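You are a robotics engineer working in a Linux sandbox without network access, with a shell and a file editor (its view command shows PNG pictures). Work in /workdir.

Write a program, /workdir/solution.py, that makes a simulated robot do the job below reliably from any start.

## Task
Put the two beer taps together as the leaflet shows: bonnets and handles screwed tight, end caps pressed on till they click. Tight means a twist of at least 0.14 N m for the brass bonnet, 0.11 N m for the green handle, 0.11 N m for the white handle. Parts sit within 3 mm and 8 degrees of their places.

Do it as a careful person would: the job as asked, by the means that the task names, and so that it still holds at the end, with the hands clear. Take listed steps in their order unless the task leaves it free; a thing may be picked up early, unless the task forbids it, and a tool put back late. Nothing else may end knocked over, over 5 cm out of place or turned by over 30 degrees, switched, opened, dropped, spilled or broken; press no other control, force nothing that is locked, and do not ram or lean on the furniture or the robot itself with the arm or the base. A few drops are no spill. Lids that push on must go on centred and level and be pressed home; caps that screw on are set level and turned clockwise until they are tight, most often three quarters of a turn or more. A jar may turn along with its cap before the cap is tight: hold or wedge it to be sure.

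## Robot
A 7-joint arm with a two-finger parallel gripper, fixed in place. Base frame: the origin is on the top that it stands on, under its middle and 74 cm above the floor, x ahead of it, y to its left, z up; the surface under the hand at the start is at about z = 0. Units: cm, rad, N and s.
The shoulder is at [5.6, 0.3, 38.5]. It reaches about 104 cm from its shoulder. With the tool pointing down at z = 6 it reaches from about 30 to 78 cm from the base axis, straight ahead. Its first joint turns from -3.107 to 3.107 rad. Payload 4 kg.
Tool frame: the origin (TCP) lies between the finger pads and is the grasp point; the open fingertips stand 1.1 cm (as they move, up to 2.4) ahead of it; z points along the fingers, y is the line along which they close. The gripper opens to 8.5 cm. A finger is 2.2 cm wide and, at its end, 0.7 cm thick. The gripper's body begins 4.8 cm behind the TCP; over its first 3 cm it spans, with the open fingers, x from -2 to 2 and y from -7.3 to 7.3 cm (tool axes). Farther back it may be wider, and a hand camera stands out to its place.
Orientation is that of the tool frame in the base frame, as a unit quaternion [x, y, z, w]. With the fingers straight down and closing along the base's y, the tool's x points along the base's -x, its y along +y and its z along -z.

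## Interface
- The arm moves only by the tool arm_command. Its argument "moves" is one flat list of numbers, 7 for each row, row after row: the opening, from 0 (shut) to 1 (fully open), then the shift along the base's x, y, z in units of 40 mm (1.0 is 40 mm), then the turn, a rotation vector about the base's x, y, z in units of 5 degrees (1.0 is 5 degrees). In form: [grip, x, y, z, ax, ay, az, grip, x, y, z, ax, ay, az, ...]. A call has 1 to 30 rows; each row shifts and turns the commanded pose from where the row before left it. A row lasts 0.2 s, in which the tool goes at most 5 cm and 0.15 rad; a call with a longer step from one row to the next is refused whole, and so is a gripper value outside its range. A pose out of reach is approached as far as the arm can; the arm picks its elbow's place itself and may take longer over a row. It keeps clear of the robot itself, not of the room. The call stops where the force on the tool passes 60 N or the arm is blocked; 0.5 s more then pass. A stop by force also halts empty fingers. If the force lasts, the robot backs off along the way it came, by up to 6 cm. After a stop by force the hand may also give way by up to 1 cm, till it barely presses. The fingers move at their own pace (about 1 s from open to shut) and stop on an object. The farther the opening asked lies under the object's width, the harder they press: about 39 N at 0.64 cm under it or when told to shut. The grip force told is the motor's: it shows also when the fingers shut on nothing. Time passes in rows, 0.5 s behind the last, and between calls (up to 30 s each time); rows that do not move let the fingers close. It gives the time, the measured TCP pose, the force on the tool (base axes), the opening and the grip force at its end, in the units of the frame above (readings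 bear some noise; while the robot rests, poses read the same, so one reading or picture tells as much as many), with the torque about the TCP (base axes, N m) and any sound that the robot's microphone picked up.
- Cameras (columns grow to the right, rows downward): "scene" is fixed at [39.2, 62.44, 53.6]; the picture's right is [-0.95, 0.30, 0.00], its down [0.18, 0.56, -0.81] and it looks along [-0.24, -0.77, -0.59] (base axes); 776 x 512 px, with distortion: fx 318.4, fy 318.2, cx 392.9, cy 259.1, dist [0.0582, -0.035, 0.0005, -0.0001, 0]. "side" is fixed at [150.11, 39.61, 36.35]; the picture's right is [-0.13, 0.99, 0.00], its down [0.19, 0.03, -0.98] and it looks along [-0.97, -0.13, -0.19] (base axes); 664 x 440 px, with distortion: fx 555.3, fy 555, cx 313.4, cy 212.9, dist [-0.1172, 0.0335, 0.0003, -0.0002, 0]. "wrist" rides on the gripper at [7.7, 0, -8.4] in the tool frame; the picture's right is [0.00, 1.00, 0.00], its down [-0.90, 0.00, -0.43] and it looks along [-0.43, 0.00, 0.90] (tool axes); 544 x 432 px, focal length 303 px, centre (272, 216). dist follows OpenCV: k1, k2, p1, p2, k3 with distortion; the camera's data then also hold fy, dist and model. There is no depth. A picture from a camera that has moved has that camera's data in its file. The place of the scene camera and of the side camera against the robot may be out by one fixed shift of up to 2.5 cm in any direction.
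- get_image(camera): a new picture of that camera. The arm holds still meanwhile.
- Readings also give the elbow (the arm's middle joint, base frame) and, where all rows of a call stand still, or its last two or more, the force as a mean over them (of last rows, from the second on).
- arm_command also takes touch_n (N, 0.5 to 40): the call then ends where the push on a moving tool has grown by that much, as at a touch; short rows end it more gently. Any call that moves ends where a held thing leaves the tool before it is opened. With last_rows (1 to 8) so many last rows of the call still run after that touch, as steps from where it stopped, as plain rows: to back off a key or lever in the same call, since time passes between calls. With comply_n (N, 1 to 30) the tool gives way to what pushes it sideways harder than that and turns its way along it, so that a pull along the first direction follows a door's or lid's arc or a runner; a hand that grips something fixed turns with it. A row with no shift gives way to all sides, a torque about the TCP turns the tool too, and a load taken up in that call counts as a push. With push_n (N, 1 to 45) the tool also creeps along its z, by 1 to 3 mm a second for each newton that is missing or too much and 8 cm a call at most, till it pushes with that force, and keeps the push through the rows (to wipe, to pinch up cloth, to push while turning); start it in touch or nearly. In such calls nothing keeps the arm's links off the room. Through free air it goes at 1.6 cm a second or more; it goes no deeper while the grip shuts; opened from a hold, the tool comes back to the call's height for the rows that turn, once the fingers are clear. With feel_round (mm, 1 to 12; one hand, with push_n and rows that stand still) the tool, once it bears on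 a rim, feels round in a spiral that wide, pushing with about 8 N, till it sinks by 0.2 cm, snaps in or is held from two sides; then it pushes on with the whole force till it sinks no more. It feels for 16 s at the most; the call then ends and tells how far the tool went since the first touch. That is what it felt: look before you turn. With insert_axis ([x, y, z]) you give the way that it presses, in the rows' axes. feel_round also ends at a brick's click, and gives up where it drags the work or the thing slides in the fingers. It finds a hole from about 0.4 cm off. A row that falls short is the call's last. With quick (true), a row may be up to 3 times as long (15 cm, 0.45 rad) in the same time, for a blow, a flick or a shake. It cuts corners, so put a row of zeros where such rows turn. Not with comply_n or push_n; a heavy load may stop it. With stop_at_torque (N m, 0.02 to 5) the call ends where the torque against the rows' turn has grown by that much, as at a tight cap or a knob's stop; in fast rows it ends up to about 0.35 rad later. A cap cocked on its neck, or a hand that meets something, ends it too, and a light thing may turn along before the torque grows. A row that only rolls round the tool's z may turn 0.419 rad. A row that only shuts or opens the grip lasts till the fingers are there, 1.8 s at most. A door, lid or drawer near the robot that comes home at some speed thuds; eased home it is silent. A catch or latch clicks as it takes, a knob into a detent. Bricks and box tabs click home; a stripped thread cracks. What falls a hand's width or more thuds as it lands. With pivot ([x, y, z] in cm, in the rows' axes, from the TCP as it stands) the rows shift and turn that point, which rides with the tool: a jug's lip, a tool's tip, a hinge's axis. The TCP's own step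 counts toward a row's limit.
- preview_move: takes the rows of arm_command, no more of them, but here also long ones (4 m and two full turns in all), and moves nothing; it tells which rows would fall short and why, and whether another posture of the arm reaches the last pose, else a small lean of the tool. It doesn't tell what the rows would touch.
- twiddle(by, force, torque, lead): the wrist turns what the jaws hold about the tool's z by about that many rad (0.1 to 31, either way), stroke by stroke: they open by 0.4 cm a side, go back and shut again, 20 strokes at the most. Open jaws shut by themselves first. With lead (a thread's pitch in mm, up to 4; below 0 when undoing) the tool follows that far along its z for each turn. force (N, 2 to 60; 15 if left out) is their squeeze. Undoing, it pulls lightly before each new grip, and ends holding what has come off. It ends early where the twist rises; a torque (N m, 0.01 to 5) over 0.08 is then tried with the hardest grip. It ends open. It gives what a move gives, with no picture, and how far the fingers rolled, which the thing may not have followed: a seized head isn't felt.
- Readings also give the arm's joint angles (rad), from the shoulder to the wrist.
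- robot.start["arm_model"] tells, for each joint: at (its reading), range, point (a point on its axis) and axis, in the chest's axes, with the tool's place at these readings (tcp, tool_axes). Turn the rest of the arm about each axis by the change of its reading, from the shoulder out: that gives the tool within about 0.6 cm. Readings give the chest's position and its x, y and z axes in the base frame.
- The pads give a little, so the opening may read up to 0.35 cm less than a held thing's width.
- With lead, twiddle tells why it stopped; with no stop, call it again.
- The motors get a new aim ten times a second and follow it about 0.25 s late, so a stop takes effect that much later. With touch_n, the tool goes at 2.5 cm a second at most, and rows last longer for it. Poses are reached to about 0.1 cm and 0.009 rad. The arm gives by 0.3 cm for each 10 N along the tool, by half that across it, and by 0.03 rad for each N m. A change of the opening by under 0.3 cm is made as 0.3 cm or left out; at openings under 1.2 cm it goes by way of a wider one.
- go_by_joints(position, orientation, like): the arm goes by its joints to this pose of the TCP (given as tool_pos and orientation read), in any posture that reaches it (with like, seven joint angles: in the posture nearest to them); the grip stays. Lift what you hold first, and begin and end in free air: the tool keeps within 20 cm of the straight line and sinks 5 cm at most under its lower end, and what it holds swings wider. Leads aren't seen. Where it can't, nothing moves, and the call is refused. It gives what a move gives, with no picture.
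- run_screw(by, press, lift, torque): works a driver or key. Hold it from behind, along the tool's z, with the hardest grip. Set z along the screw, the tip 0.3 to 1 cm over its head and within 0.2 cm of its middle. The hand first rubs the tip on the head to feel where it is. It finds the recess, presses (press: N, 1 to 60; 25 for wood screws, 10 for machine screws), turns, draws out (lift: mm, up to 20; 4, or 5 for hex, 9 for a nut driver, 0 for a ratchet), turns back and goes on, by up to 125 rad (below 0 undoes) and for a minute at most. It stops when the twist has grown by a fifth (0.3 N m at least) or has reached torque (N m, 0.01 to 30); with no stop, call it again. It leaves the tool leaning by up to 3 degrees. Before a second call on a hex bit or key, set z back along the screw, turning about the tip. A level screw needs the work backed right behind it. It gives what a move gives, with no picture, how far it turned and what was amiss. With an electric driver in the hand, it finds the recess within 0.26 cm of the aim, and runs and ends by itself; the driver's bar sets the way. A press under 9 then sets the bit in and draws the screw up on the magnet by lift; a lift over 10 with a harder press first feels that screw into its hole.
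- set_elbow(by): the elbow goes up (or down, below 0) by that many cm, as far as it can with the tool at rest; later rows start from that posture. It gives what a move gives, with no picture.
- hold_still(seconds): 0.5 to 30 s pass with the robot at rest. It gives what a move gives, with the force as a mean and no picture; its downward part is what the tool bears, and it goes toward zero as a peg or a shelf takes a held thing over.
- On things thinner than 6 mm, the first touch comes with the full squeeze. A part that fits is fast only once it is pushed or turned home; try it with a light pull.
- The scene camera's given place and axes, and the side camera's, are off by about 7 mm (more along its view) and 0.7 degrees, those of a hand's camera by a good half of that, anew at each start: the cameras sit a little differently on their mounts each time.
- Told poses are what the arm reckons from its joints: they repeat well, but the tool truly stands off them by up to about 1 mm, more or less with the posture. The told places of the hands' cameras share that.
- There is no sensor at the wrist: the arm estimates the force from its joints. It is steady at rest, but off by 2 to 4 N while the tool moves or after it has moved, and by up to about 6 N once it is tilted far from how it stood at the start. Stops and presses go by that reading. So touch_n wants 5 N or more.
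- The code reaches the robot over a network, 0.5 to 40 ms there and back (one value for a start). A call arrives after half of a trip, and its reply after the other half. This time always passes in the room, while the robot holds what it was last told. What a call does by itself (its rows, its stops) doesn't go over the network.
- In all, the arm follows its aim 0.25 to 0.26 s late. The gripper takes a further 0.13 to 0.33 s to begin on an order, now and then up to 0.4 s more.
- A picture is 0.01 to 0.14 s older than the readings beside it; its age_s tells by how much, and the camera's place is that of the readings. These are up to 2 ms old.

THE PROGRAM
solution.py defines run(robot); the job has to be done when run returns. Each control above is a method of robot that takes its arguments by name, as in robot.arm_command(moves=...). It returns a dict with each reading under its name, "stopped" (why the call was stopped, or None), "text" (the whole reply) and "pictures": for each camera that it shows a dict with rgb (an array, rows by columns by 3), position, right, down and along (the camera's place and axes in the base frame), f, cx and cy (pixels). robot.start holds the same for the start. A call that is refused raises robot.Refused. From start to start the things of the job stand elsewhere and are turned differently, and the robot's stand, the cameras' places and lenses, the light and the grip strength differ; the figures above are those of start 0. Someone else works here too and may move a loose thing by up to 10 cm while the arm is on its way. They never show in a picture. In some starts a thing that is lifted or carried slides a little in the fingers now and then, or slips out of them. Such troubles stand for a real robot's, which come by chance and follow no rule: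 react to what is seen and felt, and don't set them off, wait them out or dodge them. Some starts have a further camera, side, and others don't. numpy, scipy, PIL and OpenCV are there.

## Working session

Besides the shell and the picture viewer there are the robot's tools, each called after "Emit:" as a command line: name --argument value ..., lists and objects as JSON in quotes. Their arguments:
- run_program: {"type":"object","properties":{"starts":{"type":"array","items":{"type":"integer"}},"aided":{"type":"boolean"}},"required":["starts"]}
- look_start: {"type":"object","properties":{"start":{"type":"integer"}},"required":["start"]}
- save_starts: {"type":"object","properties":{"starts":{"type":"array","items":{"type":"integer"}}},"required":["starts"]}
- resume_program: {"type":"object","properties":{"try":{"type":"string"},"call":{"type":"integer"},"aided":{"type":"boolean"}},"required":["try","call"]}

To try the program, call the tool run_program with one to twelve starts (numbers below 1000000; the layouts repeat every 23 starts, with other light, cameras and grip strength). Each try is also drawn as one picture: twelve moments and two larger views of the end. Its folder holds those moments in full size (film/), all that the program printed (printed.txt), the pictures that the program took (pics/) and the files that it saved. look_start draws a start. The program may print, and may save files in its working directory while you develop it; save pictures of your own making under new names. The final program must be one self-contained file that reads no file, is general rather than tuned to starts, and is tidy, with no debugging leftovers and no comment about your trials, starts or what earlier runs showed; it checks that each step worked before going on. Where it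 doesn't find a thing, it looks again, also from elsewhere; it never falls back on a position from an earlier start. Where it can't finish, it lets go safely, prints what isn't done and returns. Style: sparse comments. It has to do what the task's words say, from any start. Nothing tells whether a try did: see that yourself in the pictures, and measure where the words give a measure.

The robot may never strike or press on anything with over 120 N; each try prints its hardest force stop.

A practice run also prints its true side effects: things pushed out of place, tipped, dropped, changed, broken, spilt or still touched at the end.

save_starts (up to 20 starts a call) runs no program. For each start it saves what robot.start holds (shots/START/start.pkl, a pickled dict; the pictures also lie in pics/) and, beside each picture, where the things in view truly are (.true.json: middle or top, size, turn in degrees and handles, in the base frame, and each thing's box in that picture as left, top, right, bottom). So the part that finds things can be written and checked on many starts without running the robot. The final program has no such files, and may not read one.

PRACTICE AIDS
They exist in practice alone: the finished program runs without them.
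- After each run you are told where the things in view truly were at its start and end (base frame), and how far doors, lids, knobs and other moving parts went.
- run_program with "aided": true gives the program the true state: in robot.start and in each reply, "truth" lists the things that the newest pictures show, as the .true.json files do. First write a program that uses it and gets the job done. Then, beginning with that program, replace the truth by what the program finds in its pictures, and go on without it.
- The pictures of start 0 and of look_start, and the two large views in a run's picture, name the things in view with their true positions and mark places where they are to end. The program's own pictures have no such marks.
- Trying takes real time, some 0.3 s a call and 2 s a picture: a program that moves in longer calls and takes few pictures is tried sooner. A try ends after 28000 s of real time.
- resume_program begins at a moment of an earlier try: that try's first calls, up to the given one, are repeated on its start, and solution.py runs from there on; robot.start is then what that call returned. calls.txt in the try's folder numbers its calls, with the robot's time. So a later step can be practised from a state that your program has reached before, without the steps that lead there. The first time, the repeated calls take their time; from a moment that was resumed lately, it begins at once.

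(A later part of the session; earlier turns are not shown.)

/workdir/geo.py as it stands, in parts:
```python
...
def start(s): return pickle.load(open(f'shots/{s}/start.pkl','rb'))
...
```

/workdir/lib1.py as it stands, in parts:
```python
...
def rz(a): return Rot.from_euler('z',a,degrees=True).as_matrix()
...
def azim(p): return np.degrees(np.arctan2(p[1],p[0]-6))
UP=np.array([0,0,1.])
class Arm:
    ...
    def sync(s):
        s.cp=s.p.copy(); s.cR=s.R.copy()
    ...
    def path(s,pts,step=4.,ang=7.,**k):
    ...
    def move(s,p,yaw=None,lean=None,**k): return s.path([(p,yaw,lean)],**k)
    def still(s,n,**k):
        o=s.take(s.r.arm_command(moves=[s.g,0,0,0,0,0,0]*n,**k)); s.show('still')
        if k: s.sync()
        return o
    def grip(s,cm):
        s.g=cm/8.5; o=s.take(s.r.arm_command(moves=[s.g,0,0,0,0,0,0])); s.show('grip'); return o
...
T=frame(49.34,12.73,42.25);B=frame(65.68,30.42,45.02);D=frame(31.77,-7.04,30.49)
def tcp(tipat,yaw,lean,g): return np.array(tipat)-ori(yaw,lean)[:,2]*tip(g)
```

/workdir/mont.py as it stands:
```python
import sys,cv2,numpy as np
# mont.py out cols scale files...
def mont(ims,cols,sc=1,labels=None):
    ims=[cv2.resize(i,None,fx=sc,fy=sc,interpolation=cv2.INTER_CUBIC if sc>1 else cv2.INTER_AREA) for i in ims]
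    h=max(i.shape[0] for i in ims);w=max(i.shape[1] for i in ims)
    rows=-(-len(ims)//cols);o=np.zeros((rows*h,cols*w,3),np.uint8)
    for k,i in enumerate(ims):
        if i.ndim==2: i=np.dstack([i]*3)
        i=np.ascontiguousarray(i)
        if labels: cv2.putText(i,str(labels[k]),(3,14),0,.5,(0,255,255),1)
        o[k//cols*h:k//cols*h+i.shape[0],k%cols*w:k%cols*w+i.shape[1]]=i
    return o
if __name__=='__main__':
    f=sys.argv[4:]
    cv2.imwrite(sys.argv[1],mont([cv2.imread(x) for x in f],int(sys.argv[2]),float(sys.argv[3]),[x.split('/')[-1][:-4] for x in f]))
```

View /workdir/v/a.png

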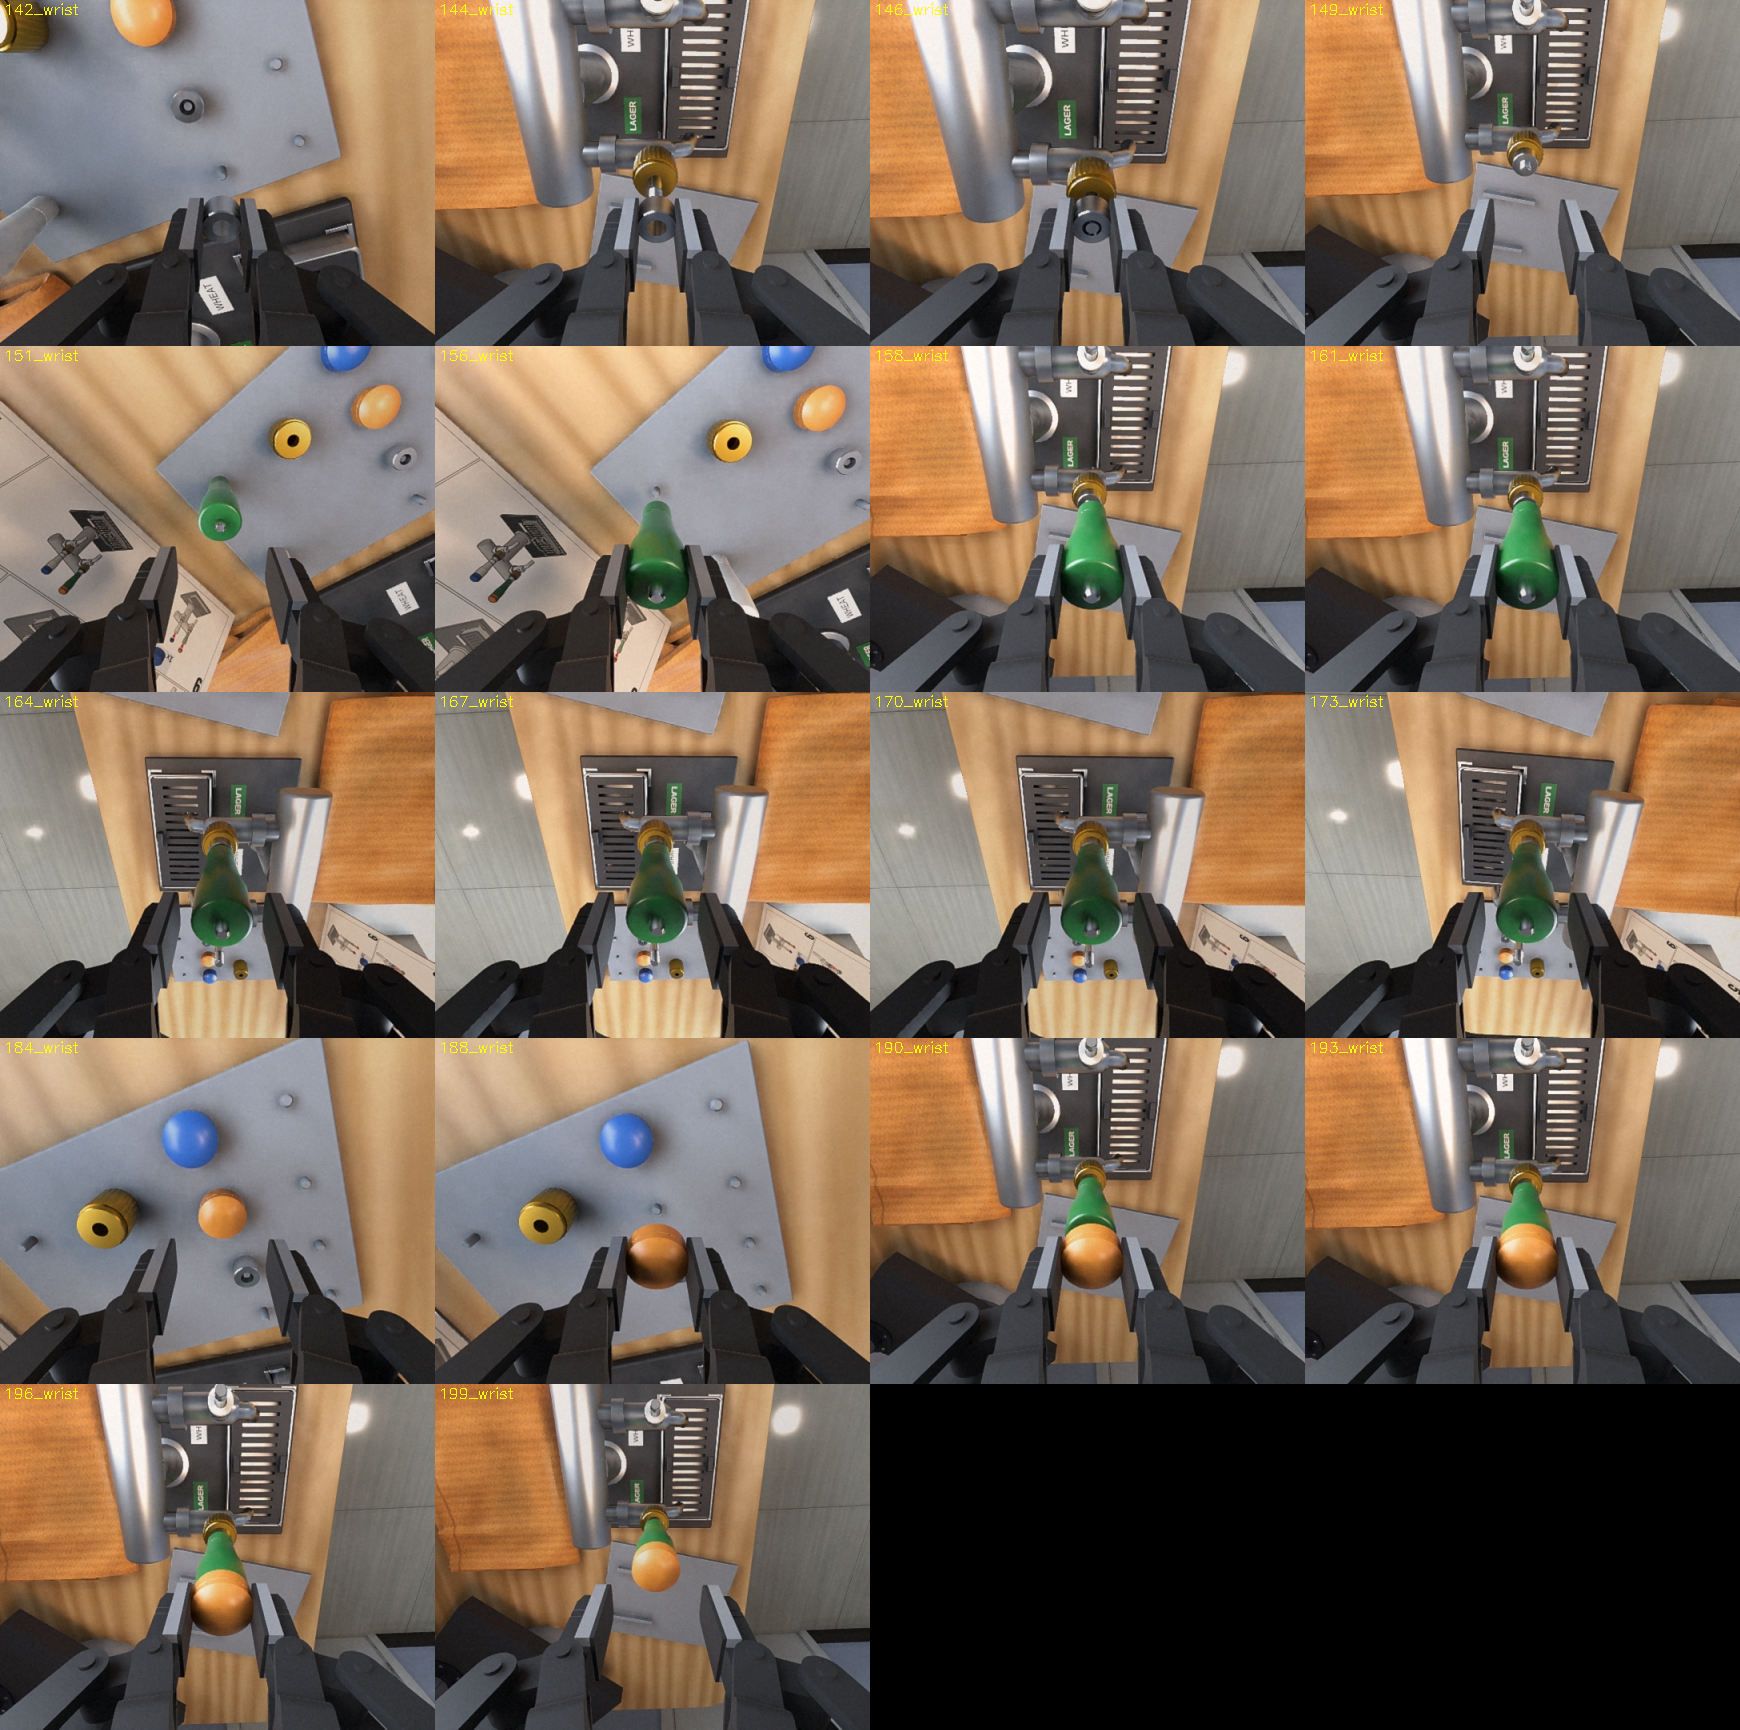

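```bash
cd /workdir && python -c "
from geo import *
np.set_printoptions(precision=2,suppress=True,linewidth=200)
for s in range(23):
    o=start(s); print(s,np.array(o['tool_pos']),np.array(o['joint angles']),np.array(o['elbow']))
o=start(1); print(o['arm_model']); c=o['pictures']['wrist']; print({k:v for k,v in c.items() if k!='rgb'})
"; grep -E "tap tower|drip pan|drip grid" tab.txt | awk '{$1=$1};1' | cut -c1-70 | paste - - - | sed 's/\[[0-9.]*, [0-9.]*, [0-9.]*\] \([0-9.-]*\) \[[^]]*\]* *{*}*/ \1/g' | head -23
```

```text
0 [41.75 -3.47 39.34] [-2.27 -0.69 -1.39  1.72 -0.67  1.57 -2.21] [22.59 21.51 70.72]
1 [24.84 38.66 41.46] [ 1.05  0.3  -0.09  1.48  0.03  1.37  2.  ] [12.59 10.39 78.7 ]
2 [27.48 37.12 35.34] [ 0.98  0.34 -0.09  1.62  0.03  1.18  2.07] [14.2  11.21 78.19]
3 [50.03 -7.7  38.62] [ 0.45  0.45  0.95  1.52 -0.37  1.37 -2.61] [23.21  7.3  76.2 ]
4 [48.76 31.86 30.64] [ 0.54  0.62 -0.17  1.33  0.1   1.2   2.42] [27.1  12.1  72.79]
5 [25.39 38.39 36.37] [ 1.04  0.33 -0.07  1.6   0.03  1.21  2.02] [13.31 11.5  78.29]
6 [ 49.84 -21.73  38.09] [-0.08  0.49  0.63  1.37 -0.29  1.37 -2.43] [26.   -2.2  75.41]
7 [36.23 35.44 41.24] [ 0.96  0.38  0.16  1.37 -0.06  1.4   2.33] [15.31 12.61 77.51]
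8 [44.42 32.12 35.58] [ 0.59  0.5  -0.16  1.36  0.08  1.28  2.38] [23.   10.81 75.4 ]
9 [54.24 -3.58 37.02] [ 0.45  0.54  0.87  1.42 -0.41  1.37 -2.71] [26.11  8.8  74.39]
10 [20.35 40.7  38.08] [ 1.17  0.32 -0.08  1.55  0.03  1.27  1.89] [11.71 12.01 78.41]
11 [34.96 29.91 39.36] [ 0.75  0.28 -0.07  1.57  0.02  1.29  2.33] [14.72  7.39 79.01]
12 [47.35 16.31 39.65] [-0.18  0.47 -0.87  1.46  0.36  1.38  2.44] [24.09 -4.1  76.21]
13 [ 54.52 -12.47  32.46] [ 0.25  0.62  0.86  1.45 -0.47  1.29 -2.49] [30.2   5.31 72.51]
14 [35.13 33.09 33.7 ] [ 0.78  0.38 -0.09  1.62  0.04  1.15  2.26] [17.4  10.59 77.59]
15 [34.7  39.57 32.14] [ 0.87  0.5  -0.11  1.48  0.06  1.17  2.15] [19.42 15.1  75.41]
16 [ 50.12 -20.9   36.48] [-0.07  0.5   0.61  1.41 -0.28  1.32 -2.45] [26.2  -2.11 75.29]
17 [40.32 31.17 41.57] [ 0.69  0.38 -0.07  1.36  0.03  1.41  2.38] [18.2   9.42 77.61]
18 [36.11 21.69 31.25] [ 0.28  0.29 -0.42  1.87  0.14  1.01  2.38] [17.41  2.7  78.89]
19 [22.1  40.32 35.16] [ 1.11  0.35 -0.11  1.61  0.04  1.18  1.92] [12.91 12.7  78.  ]
20 [45.14  8.6  41.49] [-0.61  0.52 -1.32  1.54  0.5   1.47  2.42] [ 22.1  -12.61  75.31]
21 [21.62 36.43 40.26] [ 1.13  0.22 -0.05  1.61  0.01  1.3   1.97] [10.5   8.21 79.5 ]
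22 [23.07 39.75 39.32] [ 1.11  0.31 -0.06  1.52  0.02  1.31  1.96] [12.2  11.4  78.51]
{'at': [1.04824, 0.29793, -0.09076, 1.47707, 0.02723, 1.36764, 2.00015], 'range': [[-3.05433, 3.05433], [-2.19911, 2.19911], [-3.05433, 3.05433], [0.03491, 2.53073], [-3.05433, 3.05433], [-2.04204, 2.04204], [-3.05433, 3.05433]], 'point': [[6.0, 0.0, -12.83], [6.47, -0.27, 0.0], [10.1, 4.77, 20.11], [12.6, 10.39, 40.24], [20.54, 29.21, 36.06], [24.85, 38.65, 33.92], [24.84, 38.66, 17.18]], 'axis': [[0.0, 0.0, 1.0], [-0.8666, 0.499, 0.0], [-0.1465, -0.2544, -0.9559], [-0.9063, 0.4219, 0.0266], [-0.4085, -0.8902, 0.2016], [-0.9089, 0.4171, 0.0], [-0.0001, -0.0001, 1.0]], 'slides': [False, False, False, False, False, False, False], 'tcp': [24.84, 38.66, 2.97], 'tool_axes': [[-1.0, 0.0008, -0.0001], [0.0008, 1.0, 0.0001], [0.0001, 0.0001, -1.0]]}
{'position': array([17.17, 38.67, 49.92]), 'right': array([-0.,  1., -0.]), 'down': array([0.9 , 0.  , 0.43]), 'along': array([ 0.43,  0.  , -0.9 ]), 'f': 302.6, 'cx': 272.0, 'cy': 216.0, 'age_s': 0.023}
drip grid [28.7, -1.9, 3.1]  30.0	drip pan [35.0, -12.7, 2.1]  30.0	tap tower [49.4, 12.8, 11.2]  42.0
drip grid [22.1, -6.2, 3.1]  48.0	drip pan [31.4, -14.6, 2.1]  48.0	tap tower [51.9, 10.3, 11.2]  42.0
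drip grid [25.6, -6.3, 3.1]  34.0	drip pan [32.5, -16.7, 2.1]  34.0	tap tower [49.2, 12.6, 11.2]  46.0
drip grid [26.5, -5.8, 3.1]  40.0	drip pan [34.6, -15.4, 2.1]  40.0	tap tower [46.2, 9.6, 11.2]  41.0
drip grid [27.1, -3.6, 3.1]  38.0	drip pan [34.8, -13.4, 2.1]  38.0	tap tower [48.9, 14.2, 11.2]  48.0
drip grid [25.5, -4.8, 3.1]  32.0	drip pan [32.0, -15.4, 2.1]  32.0	tap tower [48.4, 10.5, 11.2]  52.0
drip grid [23.3, -7.6, 3.1]  46.0	drip pan [32.3, -16.3, 2.1]  46.0	tap tower [51.4, 8.3, 11.2]  36.0
drip grid [22.8, -3.4, 3.1]  47.0	drip pan [32.0, -11.9, 2.1]  47.0	tap tower [46.9, 11.4, 11.2]  47.0
drip grid [23.4, -7.0, 3.1]  49.0	drip pan [32.8, -15.3, 2.1]  49.0	tap tower [48.5, 10.6, 11.2]  51.0
drip grid [24.4, -6.7, 3.1]  57.0	drip pan [34.9, -13.5, 2.1]  57.0	tap tower [50.8, 8.5, 11.2]  56.0
drip grid [26.5, -2.8, 3.1]  41.0	drip pan [34.8, -12.2, 2.1]  41.0	tap tower [49.6, 9.4, 11.2]  51.0
drip grid [24.1, -6.9, 3.1]  55.0	drip pan [34.3, -14.1, 2.1]  55.0	tap tower [47.8, 10.6, 11.2]  33.0
drip grid [25.1, -5.3, 3.1]  28.0	drip pan [30.9, -16.4, 2.1]  28.0	tap tower [49.4, 8.2, 11.2]  44.0
drip grid [24.2, -5.0, 3.1]  40.0	drip pan [32.4, -14.5, 2.1]  40.0	tap tower [50.6, 9.0, 11.2]  58.0
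drip grid [26.1, -7.4, 3.1]  52.0	drip pan [35.9, -15.2, 2.1]  52.0	tap tower [48.8, 11.2, 11.2]  35.0
drip grid [23.1, -1.9, 3.1]  45.0	drip pan [32.0, -10.7, 2.1]  45.0	tap tower [44.8, 10.0, 11.2]  45.0
drip grid [23.8, -4.3, 3.1]  49.0	drip pan [33.3, -12.5, 2.1]  49.0	tap tower [46.5, 11.4, 11.2]  54.0
drip grid [24.6, -3.0, 3.1]  44.0	drip pan [33.3, -12.0, 2.1]  44.0	tap tower [48.5, 11.1, 11.2]  34.0
drip grid [23.8, -6.1, 3.1]  33.0	drip pan [30.6, -16.6, 2.1]  33.0	tap tower [49.3, 11.1, 11.2]  49.0
drip grid [25.3, -1.4, 3.1]  43.0	drip pan [33.8, -10.6, 2.1]  43.0	tap tower [50.1, 9.4, 11.2]  47.0
drip grid [23.3, -5.5, 3.1]  39.0	drip pan [31.2, -15.2, 2.1]  39.0	tap tower [48.0, 8.8, 11.2]  52.0
drip grid [25.6, -2.1, 3.1]  46.0	drip pan [34.7, -10.8, 2.1]  46.0	tap tower [48.6, 9.0, 11.2]  46.0
drip grid [25.3, -0.7, 3.1]  44.0	drip pan [34.0, -9.7, 2.1]  44.0	tap tower [49.8, 10.5, 11.2]  49.0
```

```bash
cd /workdir && python mont.py v/a.png 4 .85 $(ls runs/005_start0/pics/*wrist.png | grep -v 000_)
```

```text
(no output)
```

View /workdir/v/a.png

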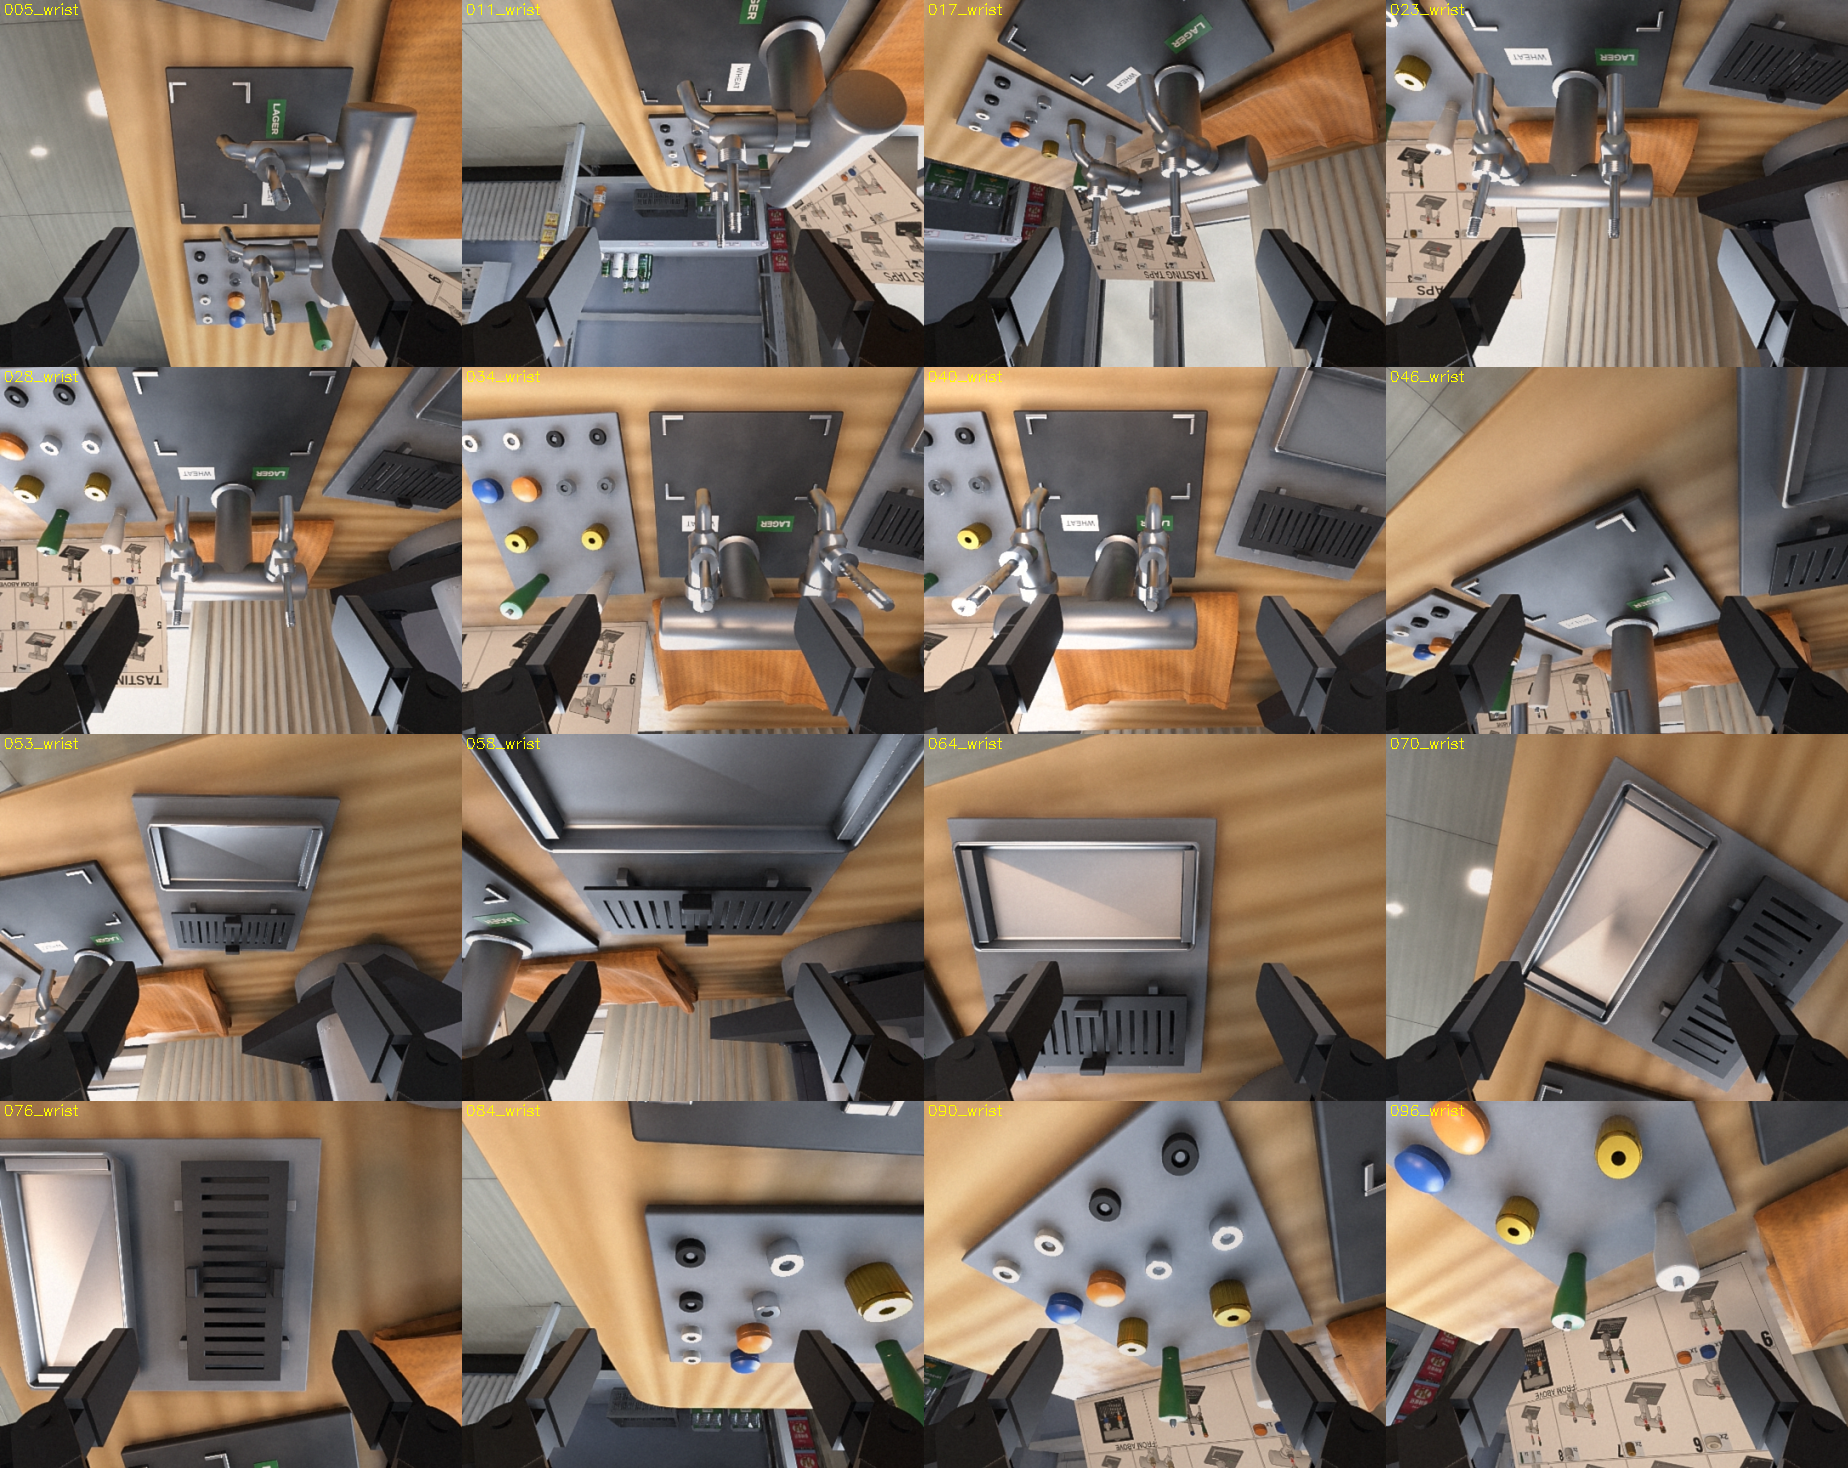

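```bash
cd /workdir && cat > m.py <<'E'
def run(robot):
    a=Arm(robot); S=T(-5,-.5,0); a.g=2.2/8.5
    a.show=lambda t:0
    a.path([(a.cp*[1,1,0]+UP*30,None,0),(S+UP*30,T.yaw+180,0)])
    for dy in (180,90):
        yaw=T.yaw+dy; u=rz(yaw)[:,1]
        a.move(S+UP*22,yaw,0)
        for d in (-.3,-.15,0,.15,.3):
            a.move(S+UP*22+u*d); p0=a.p.copy(); F0=a.F.copy()
            a.grip(.2); 
            print(dy,d,'before %.2f after %.2f F0 %.1f F %.1f gap %.2f %.0f'%((p0-S)@u,(a.p-S)@u,F0@u,a.F@u,a.gap,a.o['grasp_force']),np.round(Rot.from_matrix(a.cR.T@a.R).as_rotvec(degrees=True),1),a.o['stopped'],end=' ')
            a.move(S+UP*22+u*((a.p-S)@u)); print('| %.2f F %.1f'%((a.p-S)@u,a.F@u))
            a.grip(2.2)
    a.move(a.cp+UP*5)
E
cat lib1.py m.py > solution.py
```

```text
(no output)
```

Emit:
resume_program --try "007_start0" --call 39

```text
start 0: the program ran to its end; ended at 101 s after 44 calls; force stops 0; side effects: none; picture: runs/019_start0/film.png
truly, at the start (base frame, cm): tap tower middle [49.4, 12.8, 11.2], turned 42.0 degrees; drip pan middle [35.0, -12.7, 2.1], turned 30.0 degrees; drip grid middle [28.7, -1.9, 3.1], turned 30.0 degrees; rubber seal middle [67.5, 18.1, 1.4], turned 45.0 degrees; friction ring middle [74.6, 25.1, 1.4], turned 45.0 degrees; steel collar middle [63.6, 21.9, 1.7], turned 45.0 degrees; rubber seal middle [71.1, 21.6, 1.4], turned 45.0 degrees; friction ring middle [78.1, 28.7, 1.4], turned 45.0 degrees; steel collar middle [67.2, 25.5, 1.7], turned 45.0 degrees; brass bonnet middle [60.8, 28.3, 2.4], turned 45.0 degrees; green handle middle [62.9, 40.3, 5.1], turned 45.0 degrees; orange end cap middle [70.7, 29.0, 1.9], turned 45.0 degrees; brass bonnet middle [67.9, 35.4, 2.4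], turned 45.0 degrees; white handle middle [55.8, 33.3, 5.1], turned 45.0 degrees; blue end cap middle [74.2, 32.6, 1.9], turned 45.0 degrees; drip tray board middle [31.7, -7.1, 1.1], turned 30.0 degrees
truly, at the end (base frame, cm): tap tower middle [49.4, 12.8, 11.2], turned 42.0 degrees; drip pan middle [53.3, 8.4, 2.3], turned 42.0 degrees; drip grid middle [53.4, 8.4, 3.8], turned 42.0 degrees; rubber seal middle [67.5, 18.1, 1.4], turned 45.0 degrees; friction ring middle [74.6, 25.1, 1.4], turned 45.0 degrees; steel collar middle [63.6, 21.9, 1.7], turned 45.0 degrees; rubber seal middle [71.1, 21.6, 1.4], turned 45.0 degrees; friction ring middle [78.1, 28.7, 1.4], turned 45.0 degrees; steel collar middle [67.2, 25.5, 1.7], turned 45.0 degrees; brass bonnet middle [60.8, 28.3, 2.4], turned 45.0 degrees; green handle middle [62.9, 40.3, 5.1], turned 45.0 degrees; orange end cap middle [70.7, 29.0, 1.9], turned 45.0 degrees; brass bonnet middle [67.9, 35.4, 2.4], turned 45.0 degrees; white handle middle [55.8, 33.3, 5.1], turned 45.0 degrees; blue end cap middle [74.2, 32.6, 1.9], turned 45.0 degrees; drip tray board middle [31.7, -7.1, 1.1], turned 30.0 degrees
180 -0.3 before -0.32 after -0.02 F0 1.8 F 6.4 gap 0.81 31 [-0.3  0.4  0.2] None | -0.01 F 1.8
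180 -0.15 before -0.21 after -0.02 F0 1.5 F 2.6 gap 0.81 33 [ 0.  -0.1 -0.1] None | -0.02 F 1.0
180 0 before -0.09 after -0.02 F0 0.0 F -0.3 gap 0.81 32 [ 0.  -0.1 -0.2] None | -0.02 F -0.5
180 0.15 before 0.11 after -0.01 F0 -0.3 F -1.7 gap 0.81 32 [ 0.3 -0.2 -0.2] None | -0.02 F 0.8
180 0.3 before 0.28 after -0.00 F0 0.0 F -2.6 gap 0.81 31 [ 0.4  0.  -0.3] None | -0.00 F 2.0
90 -0.3 before -0.31 after -0.05 F0 2.2 F 4.7 gap 0.81 32 [0.  0.1 0.3] None | -0.03 F 0.1
90 -0.15 before -0.16 after -0.02 F0 0.4 F 2.9 gap 0.81 31 [ 0.   0.  -0.1] None | -0.02 F 0.3
90 0 before -0.02 after -0.02 F0 0.3 F 0.4 gap 0.81 31 [ 0.   0.1 -0.2] None | -0.02 F 0.3
90 0.15 before 0.13 after -0.03 F0 -0.1 F -2.1 gap 0.81 32 [ 0.5  0.2 -0.1] None | -0.03 F 0.6
90 0.3 before 0.31 after -0.02 F0 -0.0 F -5.4 gap 0.81 32 [ 0.7  0.3 -0.4] None | -0.03 F 0.4
```

```bash
cd /workdir && cat > m.py <<'E'
def run(robot):
    a=Arm(robot); S=T(-5,-.5,0)+rz(T.yaw)@[-.02,.02,0]; a.g=3.2/8.5
    a.show=lambda t:0
    P=B(-7.5,-10,0); yaw=azim(P)+180; yt=T.yaw+180
    a.path([(a.cp*[1,1,0]+UP*28,None,0),(P+UP*28,yaw,0),(P+UP*6,yaw,0)])
    a.move(tcp(P+UP*1.15,yaw,0,1.8),step=2); a.grip(1.1); off=a.p[2]-1.0
    a.path([(P+UP*(24+off),None,None),(S+UP*(24+off),yt,0),(S+UP*(22.8+off),yt,0)])
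    loc=lambda: np.round((rz(-T.yaw)@(a.p-S))-[0,0,off],2)
    a.move(S+UP*(21.5+off),step=.3); print('on',loc(),a.F)
    for d in [(0,0),(.06,0),(-.06,0),(0,.06),(0,-.06),(.12,0),(-.12,0),(0,.12),(0,-.12),(.25,0),(-.25,0),(0,.25),(0,-.25)]:
        Q=S+rz(T.yaw)@[*d,0]
        a.move(Q+UP*(21.9+off),step=.3); l0=loc(); f0=a.F[2]
        a.move(Q+UP*(19.9+off),step=.3); l=loc(); print(d,l0,f0,'->',l,a.F,a.o['stopped'] or '')
        if l[2]>20.8:
            a.move(Q+UP*(21.5+off),step=.3); a.sync(); a.cp[:2]=Q[:2]
            o=a.still(5,push_n=25,feel_round=1); print('    feel',loc(),o['stopped'][:60] if o['stopped'] else '')
E
cat lib1.py m.py > solution.py
```

```text
(no output)
```

Emit:
resume_program --try "007_start0" --call 39

```text
start 0: the program ran to its end; ended at 144 s after 35 calls; force stops 0; side effects: tap seal1 is still touched; picture: runs/020_start0/film.png
truly, at the start (base frame, cm): tap tower middle [49.4, 12.8, 11.2], turned 42.0 degrees; drip pan middle [35.0, -12.7, 2.1], turned 30.0 degrees; drip grid middle [28.7, -1.9, 3.1], turned 30.0 degrees; rubber seal middle [67.5, 18.1, 1.4], turned 45.0 degrees; friction ring middle [74.6, 25.1, 1.4], turned 45.0 degrees; steel collar middle [63.6, 21.9, 1.7], turned 45.0 degrees; rubber seal middle [71.1, 21.6, 1.4], turned 45.0 degrees; friction ring middle [78.1, 28.7, 1.4], turned 45.0 degrees; steel collar middle [67.2, 25.5, 1.7], turned 45.0 degrees; brass bonnet middle [60.8, 28.3, 2.4], turned 45.0 degrees; green handle middle [62.9, 40.3, 5.1], turned 45.0 degrees; orange end cap middle [70.7, 29.0, 1.9], turned 45.0 degrees; brass bonnet middle [67.9, 35.4, 2.4], turned 45.0 degrees; white handle middle [55.8, 33.3, 5.1], turned 45.0 degrees; blue end cap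 middle [74.2, 32.6, 1.9], turned 45.0 degrees; drip tray board middle [31.7, -7.1, 1.1], turned 30.0 degrees
truly, at the end (base frame, cm): tap tower middle [48.9, 12.8, 11.2], turned 40.0 degrees; drip pan middle [52.7, 8.3, 2.3], turned 40.0 degrees; drip grid middle [52.8, 8.3, 3.8], turned 40.0 degrees; rubber seal middle [45.5, 9.2, 21.0], turned 75.0 degrees; friction ring middle [74.6, 25.1, 1.4], turned 45.0 degrees; steel collar middle [63.6, 22.0, 1.7], turned 45.0 degrees; rubber seal middle [71.0, 21.6, 1.4], turned 45.0 degrees; friction ring middle [78.1, 28.7, 1.4], turned 45.0 degrees; steel collar middle [67.1, 25.5, 1.7], turned 45.0 degrees; brass bonnet middle [60.8, 28.3, 2.4], turned 45.0 degrees; green handle middle [62.9, 40.3, 5.1], turned 45.0 degrees; orange end cap middle [70.7, 29.0, 1.9], turned 45.0 degrees; brass bonnet middle [67.9, 35.4, 2.4], turned 45.0 degrees; white handle middle [55.8, 33.3, 5.1], turned 45.0 degrees; blue end cap middle [74.2, 32.5, 1.9], turned 45.0 degrees; drip tray board middle [31.7, -7.1, 1.1], turned 30.0 degrees
on [ 0.09  0.02 21.94] [-3.  -0.3 10.5]
(0, 0) [ 0.09  0.02 21.93] 1.4 -> [ 0.06 -0.01 21.09] [-4.9 -0.2 30.5] 
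    feel [ 0.07  0.03 21.1 ] 
(0.06, 0) [ 0.05  0.05 21.13] -8.3 -> [ 0.03  0.06 21.07] [-8.1 -3.6 35.8] 
    feel [ 0.01  0.06 20.63] 
(-0.06, 0) [ 0.02  0.39 20.93] -11.4 -> [ 0.04  0.04 20.18] [ 1.1 -5.6 17. ] 
(0, 0.06) [ 0.02  0.42 20.94] -13.0 -> [ 0.01  0.06 20.19] [ 0.8 -7.9 15.9] 
(0, -0.06) [ 0.02  0.32 20.96] -13.3 -> [ 0.04  0.03 20.14] [-0.8 -5.4 15.7] 
(0.12, 0) [-0.03  0.44 20.88] -13.3 -> [-0.17  0.36 20.29] [-12.4  -7.5  22.6] 
(-0.12, 0) [-0.21  0.46 20.91] -12.3 -> [-0.22  0.43 20.17] [-9.5 -5.5 19.3] 
(0, 0.12) [-0.21  0.55 20.86] -13.2 -> [-0.26  0.5  20.17] [-9.5 -7.3 20.8] 
(0, -0.12) [-0.2   0.49 20.84] -11.1 -> [-0.26  0.45 20.25] [-12.   -3.8  21.8] 
(0.25, 0) [ 0.01  0.52 20.92] -14.4 -> [-0.21  0.46 20.29] [-13.4  -6.7  21.8] 
(-0.25, 0) [-0.21  0.49 21.16] -12.1 -> [-0.24  0.44 20.33] [-9.6 -2.5 19. ] 
(0, 0.25) [-0.07  0.59 21.09] -12.6 -> [-0.22  0.48 20.48] [-11.7  -6.1  23.5] 
(0, -0.25) [-0.05  0.41 21.03] -11.3 -> [-0.19  0.41 20.5 ] [-16.6  -2.9  24.2]
```

```bash
cd /workdir && cat > s_arm.py <<'E'
"""Assemble the two beer taps as the leaflet shows. Lengths in cm, angles in degrees."""
from collections import namedtuple

import cv2
import numpy as np
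from scipy.optimize import least_squares
from scipy.spatial.transform import Rotation

UP = np.array([0., 0., 1.])
SHOULDER = np.array([6., 0., 38.5])
WRIST_BACK = 31.0
REACH = (26.0, 71.8)
FULL_OPENING = 8.5
UPRIGHT_JOINTS = [0., 0.4, 0., 1.5, 0., 1.3, 0.]


class Trouble(Exception):
    """A step did not work."""


def norm(v):
    return np.linalg.norm(v, axis=-1)


def wrap(angle, period=360):
    return (angle + period / 2) % period - period / 2


def spin(yaw):
    c, s = np.cos(np.radians(yaw)), np.sin(np.radians(yaw))
    return np.array([[c, -s, 0], [s, c, 0], [0, 0, 1]])


def at_height(p, z):
    return np.array([p[0], p[1], z], float)


def azimuth(p):
    return np.degrees(np.arctan2(p[1] - SHOULDER[1], p[0] - SHOULDER[0]))


def tool_axes(yaw, lean=0.):
    """Fingers down; a positive lean tips them away from the camera's side."""
    c, s = np.cos(np.radians(lean)), np.sin(np.radians(lean))
    return spin(yaw) @ np.array([[-c, 0, s], [0, 1, 0], [-s, 0, -c]])


def tip_lead(gap):
    """How far the fingertips stand ahead of the TCP at this opening."""
    return np.sqrt(32.66 - (gap / 2 - 0.6) ** 2) - 3.315


def into_reach(p, axes):
    """The nearest point at the same height that the wrist can reach."""
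    wrist = p - WRIST_BACK * axes[:, 2] - SHOULDER
    flat = at_height(wrist, 0)
    low, high = np.sqrt(np.maximum(np.square(REACH) - wrist[2] ** 2, 0))
    return p + flat * (np.clip(norm(flat), low, high) / norm(flat) - 1)


class Arm:
    """Turns absolute poses (position, yaw, lean) into the robot's relative rows."""

    def __init__(self, robot):
        self.robot = robot
        self.read(robot.start)
        self.sync()
        self.opening = min(self.gap, FULL_OPENING)

    def read(self, reply):
        self.reply = reply
        self.pos = np.array(reply["tool_pos"], float)
        self.axes = Rotation.from_quat(reply["orientation"]).as_matrix()
        self.gap = reply["finger_gap"]
        self.force = np.array(reply["contact_force"], float)
        self.stopped = reply["stopped"]

    def sync(self):
        self.aim, self.aim_axes = self.pos.copy(), self.axes.copy()
        yaw = np.degrees(np.arctan2(-self.axes[0, 1], self.axes[1, 1]))
        wound = np.degrees(self.reply["joint angles"][6]) + 180 + azimuth(self.pos)
        self.yaw = wound + wrap(yaw - wound)
        ahead = spin(-self.yaw) @ self.axes[:, 2]
        self.lean = np.degrees(np.arctan2(ahead[0], -ahead[2]))

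    def go(self, *poses, step=4., turn=7., **options):
        """Move through poses (position[, yaw[, lean]]); true if the whole way was made."""
        way = []
        last = np.array([*self.aim, self.yaw, self.lean])
        for position, *angles in poses:
            goal = np.array([*position, *angles, *last[3 + len(angles):]], float)
            n = int(max(norm((goal - last)[:3]) / step, norm((goal - last)[3:]) / turn) + 0.999) or 1
            way += list(np.linspace(last, goal, n + 1)[1:])
            last = goal
        rows = []
        p0, axes0 = self.aim, self.aim_axes
        for pose in way:
            axes = tool_axes(*pose[3:])
            p = into_reach(pose[:3], axes)
            twist = Rotation.from_matrix(axes @ axes0.T).as_rotvec(degrees=True)
            n = int(max(norm(p - p0) / 4.9, norm(twist) / 8.4)) + 1
            row = [self.opening / FULL_OPENING, *((p - p0) / 4 / n), *(twist / 5 / n)]
            rows += [(row, None)] * (n - 1) + [(row, (p, axes, *pose[3:]))]
            p0, axes0 = p, axes
        for i in range(0, len(rows), 30):
            start = self.aim
            self.read(self.robot.arm_command(moves=[float(x) for row, _ in rows[i:i + 30] for x in row], **options))
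            if self.stopped or "out of reach" in self.reply["text"]:
                self.sync()
                if "lies on the row" in self.reply["text"] and norm(p0 - start) > 0:
                    line = (p0 - start) / norm(p0 - start)
                    self.aim = start + line * ((self.pos - start) @ line)
                    self.aim_axes, self.yaw, self.lean = axes0, *last[3:]
                return False
        self.aim, self.aim_axes, self.yaw, self.lean = p0, axes0, *last[3:]
        if "push_n" in options:
            self.sync()
        return True

    def shift(self, by, **options):
        return self.go((self.aim + by,), **options)

    def grip(self, opening):
        self.opening = opening
        self.read(self.robot.arm_command(moves=[opening / FULL_OPENING, 0, 0, 0, 0, 0, 0]))
        if self.stopped:
            self.sync()

    def press(self, newtons, **options):
        """Push along the fingers with this force."""
        still = [self.opening / FULL_OPENING, 0, 0, 0, 0, 0, 0]
        self.read(self.robot.arm_command(moves=still * 6, push_n=newtons, **options))
        self.sync()

    def descend_onto(self, p, heights=(0.9, 0.3, 0.)):
        """Come down to p in stages, taking out the sideways following error on the way."""
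        for height in heights:
            self.go((p + UP * height,), step=1.)
            self.aim = at_height(self.pos, self.aim[2])
E
cat > dbg.py <<'E'
np.set_printoptions(precision=2,suppress=True,linewidth=200)
def frame(x,y,yaw):
    f=lambda *L: np.array([x,y,0])+spin(yaw)@np.array(L,float); f.yaw=yaw; return f
T=frame(49.34,12.73,42.25);B=frame(65.68,30.42,45.02);D=frame(31.77,-7.04,30.49)
E
cat > m.py <<'E'
def feel(a,S,yt):
    a.opening=2.2; a.go((at_height(a.aim,max(a.aim[2],27)),),(S+UP*27,yt,0))
    for yaw in (yt-90,yt):
        a.go((S+UP*22,yaw,0)); a.grip(.2); u=spin(yaw)[:,1]; S=S+u*((a.pos-S)@u); a.grip(2.2)
    a.shift(UP*5); return S
def run(robot):
    a=Arm(robot); S=T(-5,-.5,0); yt=T.yaw+180
    P=B(-7.5,-10,0); yp=azimuth(P)+180; rng=np.random.default_rng(1)
    for trial in range(16):
        S=feel(a,S,yt); a.opening=3.2
        a.go((P+UP*28,yp,0),(P+UP*6,)); a.descend_onto(P+UP*(1.15+tip_lead(1.8))+spin(yp)[:,0]*rng.choice([-.08,.08])); a.grip(1.1); off=a.pos[2]-1.0
        a.go((P+UP*(24+off),),(S+UP*(24+off),yt,0)); a.descend_onto(S+UP*(22.6+off))
        loc=lambda: np.round((spin(-T.yaw)@(a.pos-S))-[0,0,off],2)
        log=lambda t: print('   ',t,loc(),spin(-T.yaw)@a.force,a.stopped or '')
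        print(trial,trial%4,S); log('above')
        k=trial%4
        if k==0:
            for z in (21,20.4,19.8,19.2,18.9):
                a.go((S+UP*(z+off),),step=.3); log(z)
                if loc()[2]<20.8: break
        if k==1:
            a.go((S+UP*(20.9+off),),step=.3); log('on')
            a.grip(2.6); h=a.pos[2]; a.go((S+UP*(21.3+off),yt-90)); a.grip(1.1); log('90'); a.grip(2.6); a.go((S+UP*(21.3+off),yt)); a.grip(1.1); log('back')
            for z in (20.4,19.8,19.2):
                a.go((S+UP*(z+off),),step=.3); log(z)
                if loc()[2]<20.8: break
        if k==2:
            a.go((S+UP*(20.2+off),),step=.3); log('on')
            for i,dy in enumerate((-40,40,-40,0)):
                if loc()[2]<20.8: break
                a.go((a.aim,yt+dy)); log(dy)
        if k==3:
            a.go((S+UP*(20.2+off),),step=.3); log('on')
            for i,dy in enumerate((-3,3,0)):
                if loc()[2]<20.8: break
                a.go((at_height(S-tool_axes(yt,dy)[:,2]*(off-.2),a.aim[2]),yt,dy),turn=1.5); log(dy)
        a.go((S+UP*(25+off),yt,0),step=.5); a.go((P+UP*(25+off),yp,0),(P+UP*(3+off),)); a.descend_onto(P+UP*(2+off)); a.shift(-UP*1.2,step=.3,touch_n=6); a.grip(3.2)
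E
cat s_arm.py dbg.py m.py > solution.py
```

```text
(no output)
```

Emit:
resume_program --try "007_start0" --call 39

```text
start 0: the program ran to its end; ended at 806 s after 463 calls; force stops 0; side effects: none; picture: runs/021_start0/film.png
truly, at the start (base frame, cm): tap tower middle [49.4, 12.8, 11.2], turned 42.0 degrees; drip pan middle [35.0, -12.7, 2.1], turned 30.0 degrees; drip grid middle [28.7, -1.9, 3.1], turned 30.0 degrees; rubber seal middle [67.5, 18.1, 1.4], turned 45.0 degrees; friction ring middle [74.6, 25.1, 1.4], turned 45.0 degrees; steel collar middle [63.6, 21.9, 1.7], turned 45.0 degrees; rubber seal middle [71.1, 21.6, 1.4], turned 45.0 degrees; friction ring middle [78.1, 28.7, 1.4], turned 45.0 degrees; steel collar middle [67.2, 25.5, 1.7], turned 45.0 degrees; brass bonnet middle [60.8, 28.3, 2.4], turned 45.0 degrees; green handle middle [62.9, 40.3, 5.1], turned 45.0 degrees; orange end cap middle [70.7, 29.0, 1.9], turned 45.0 degrees; brass bonnet middle [67.9, 35.4, 2.4], turned 45.0 degrees; white handle middle [55.8, 33.3, 5.1], turned 45.0 degrees; blue end cap middle [74.2, 32.6, 1.9], turned 45.0 degrees; drip tray board middle [31.7, -7.1, 1.1], turned 30.0 degrees
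truly, at the end (base frame, cm): tap tower middle [49.2, 12.3, 11.2], turned 40.0 degrees; drip pan middle [52.9, 7.7, 2.3], turned 40.0 degrees; drip grid middle [53.0, 7.7, 3.8], turned 40.0 degrees; rubber seal middle [65.7, 17.5, 1.4], turned 161.0 degrees; friction ring middle [74.5, 25.1, 1.4], turned 45.0 degrees; steel collar middle [63.6, 21.9, 1.7], turned 45.0 degrees; rubber seal middle [70.9, 21.5, 1.4], turned 45.0 degrees; friction ring middle [78.1, 28.6, 1.4], turned 45.0 degrees; steel collar middle [67.1, 25.4, 1.7], turned 45.0 degrees; brass bonnet middle [60.7, 28.3, 2.4], turned 45.0 degrees; green handle middle [62.9, 40.3, 5.1], turned 44.0 degrees; orange end cap middle [70.6, 29.0, 1.9], turned 45.0 degrees; brass bonnet middle [67.8, 35.3, 2.4], turned 45.0 degrees; white handle middle [55.8, 33.3, 5.1], turned 44.0 degrees; blue end cap middle [74.2, 32.5, 1.9], turned 45.0 degrees; tap parts board middle [65.6, 30.4, 1.1], turned 44.0 degrees
 0.06 -0.03 20.64] [-5.15  4.14 29.9 ] 
6 2 [45.92  8.93  0.  ]
    above [ 0.06 -0.02 22.69] [-0.71  0.11  2.2 ] 
    on [ 0.04  0.   21.1 ] [-2.19  1.45 19.5 ] 
    -40 [ 0.01  0.02 20.58] [-0.81 -0.89  9.6 ] 
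7 3 [45.9   8.94  0.  ]
    above [-0.01 -0.   22.66] [-0.55 -0.31  2.3 ] 
    on [ 0.06 -0.05 21.07] [-2.37  2.15 19.9 ] 
    -3 [-0.05 -0.05 21.05] [-0.56  2.8  19.5 ] 
    3 [ 0.12 -0.06 20.78] [-1.88  2.39 11.9 ] 
8 0 [45.89  8.96  0.  ]
    above [-0.01 -0.02 22.57] [-0.57  0.11  0.8 ] 
    21 [-0.03 -0.02 21.93] [-2.63  3.2  22.2 ] 
    20.4 [ 0.06  0.   21.67] [-2.74  5.46 27.9 ] 
    19.8 [ 0.09 -0.02 21.55] [-5.19  7.82 38.9 ] 
    19.2 [ 0.14 -0.03 20.56] [-1.45  5.1  32.6 ] 
9 1 [45.92  8.93  0.  ]
    above [ 0.04 -0.06 22.58] [-1.47  1.2   1.2 ] 
    on [ 0.09 -0.05 21.49] [ 2.15  0.88 12.  ] 
    90 [-0.06  0.02 21.31] [0.97 0.47 1.5 ] 
    back [-0.02 -0.04 21.31] [-1.6  -0.57  1.  ] 
    20.4 [ 0.05 -0.06 20.91] [-2.07  0.25 12.4 ] 
    19.8 [ 0.05 -0.07 20.91] [-4.95  2.74 26.4 ] 
    19.2 [ 0.05 -0.01 19.69] [ 0.77  0.11 10.9 ] 
10 2 [45.9   8.93  0.  ]
    above [ 0.08  0.03 22.64] [0.61 0.52 1.7 ] 
    on [ 0.04 -0.05 21.12] [-3.04  4.38 22.7 ] 
    -40 [-0.04 -0.04 20.52] [-1.85  1.68 11.4 ] 
11 3 [45.9   8.92  0.  ]
    above [ 0.04  0.03 22.64] [-1.34 -0.14  1.5 ] 
    on [ 0.06 -0.06 21.08] [-1.08  3.28 19.9 ] 
    -3 [-0.03 -0.03 20.98] [ 1.75  3.27 15.6 ] 
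    3 [ 0.23 -0.02 20.73] [ 0.05  0.5  12.4 ] 
12 0 [45.79  8.79  0.  ]
    above [ 0.06  0.05 22.66] [-0.16 -1.07  1.9 ] 
    21 [ 0.15 -0.03 21.61] [ 0.71  1.52 12.7 ] 
    20.4 [ 0.12 -0.06 21.1 ] [ 1.8   2.28 15.1 ] 
    19.8 [ 0.11 -0.06 21.1 ] [-0.45  5.   29.  ] 
    19.2 [ 0.16 -0.01 20.58] [-0.96  5.33 31.  ] 
13 1 [45.68  8.68  0.  ]
    above [ 0.    0.01 22.62] [-0.5  -1.44  1.  ] 
    on [ 0.11 -0.04 21.44] [-1.32 -0.56 12.4 ] 
    90 [-0.02  0.02 21.32] [-2.84 -1.2   0.5 ] 
    back [ 0.06 -0.04 21.34] [ 0.75 -0.81  0.8 ] 
    20.4 [ 0.13 -0.08 20.95] [-0.46  0.83 12.4 ] 
    19.8 [ 0.14 -0.08 20.9 ] [-2.12  2.87 24.5 ] 
    19.2 [ 0.17 -0.08 20.54] [-3.18  4.38 30.4 ] 
14 2 [45.66  8.67  0.  ]
    above [ 0.05 -0.01 22.61] [-0.07  0.07  2.3 ] 
    on [ 0.07 -0.   21.55] [-1.73  3.6  30.5 ] 
    -40 [ 0.01 -0.04 21.31] [-2.73  3.83 26.3 ] 
    40 [-0.13 -0.07 21.09] [-2.46  1.16 22.3 ] 
    -40 [-0.36  0.1  20.31] [-8.61  0.93  3.2 ] 
15 3 [45.67  8.67  0.  ]
    above [ 0.05  0.01 22.66] [ 0.98 -1.3   3.  ] 
    on [ 0.01 -0.   20.22] [ 0.11 -0.77  1.1 ]
```

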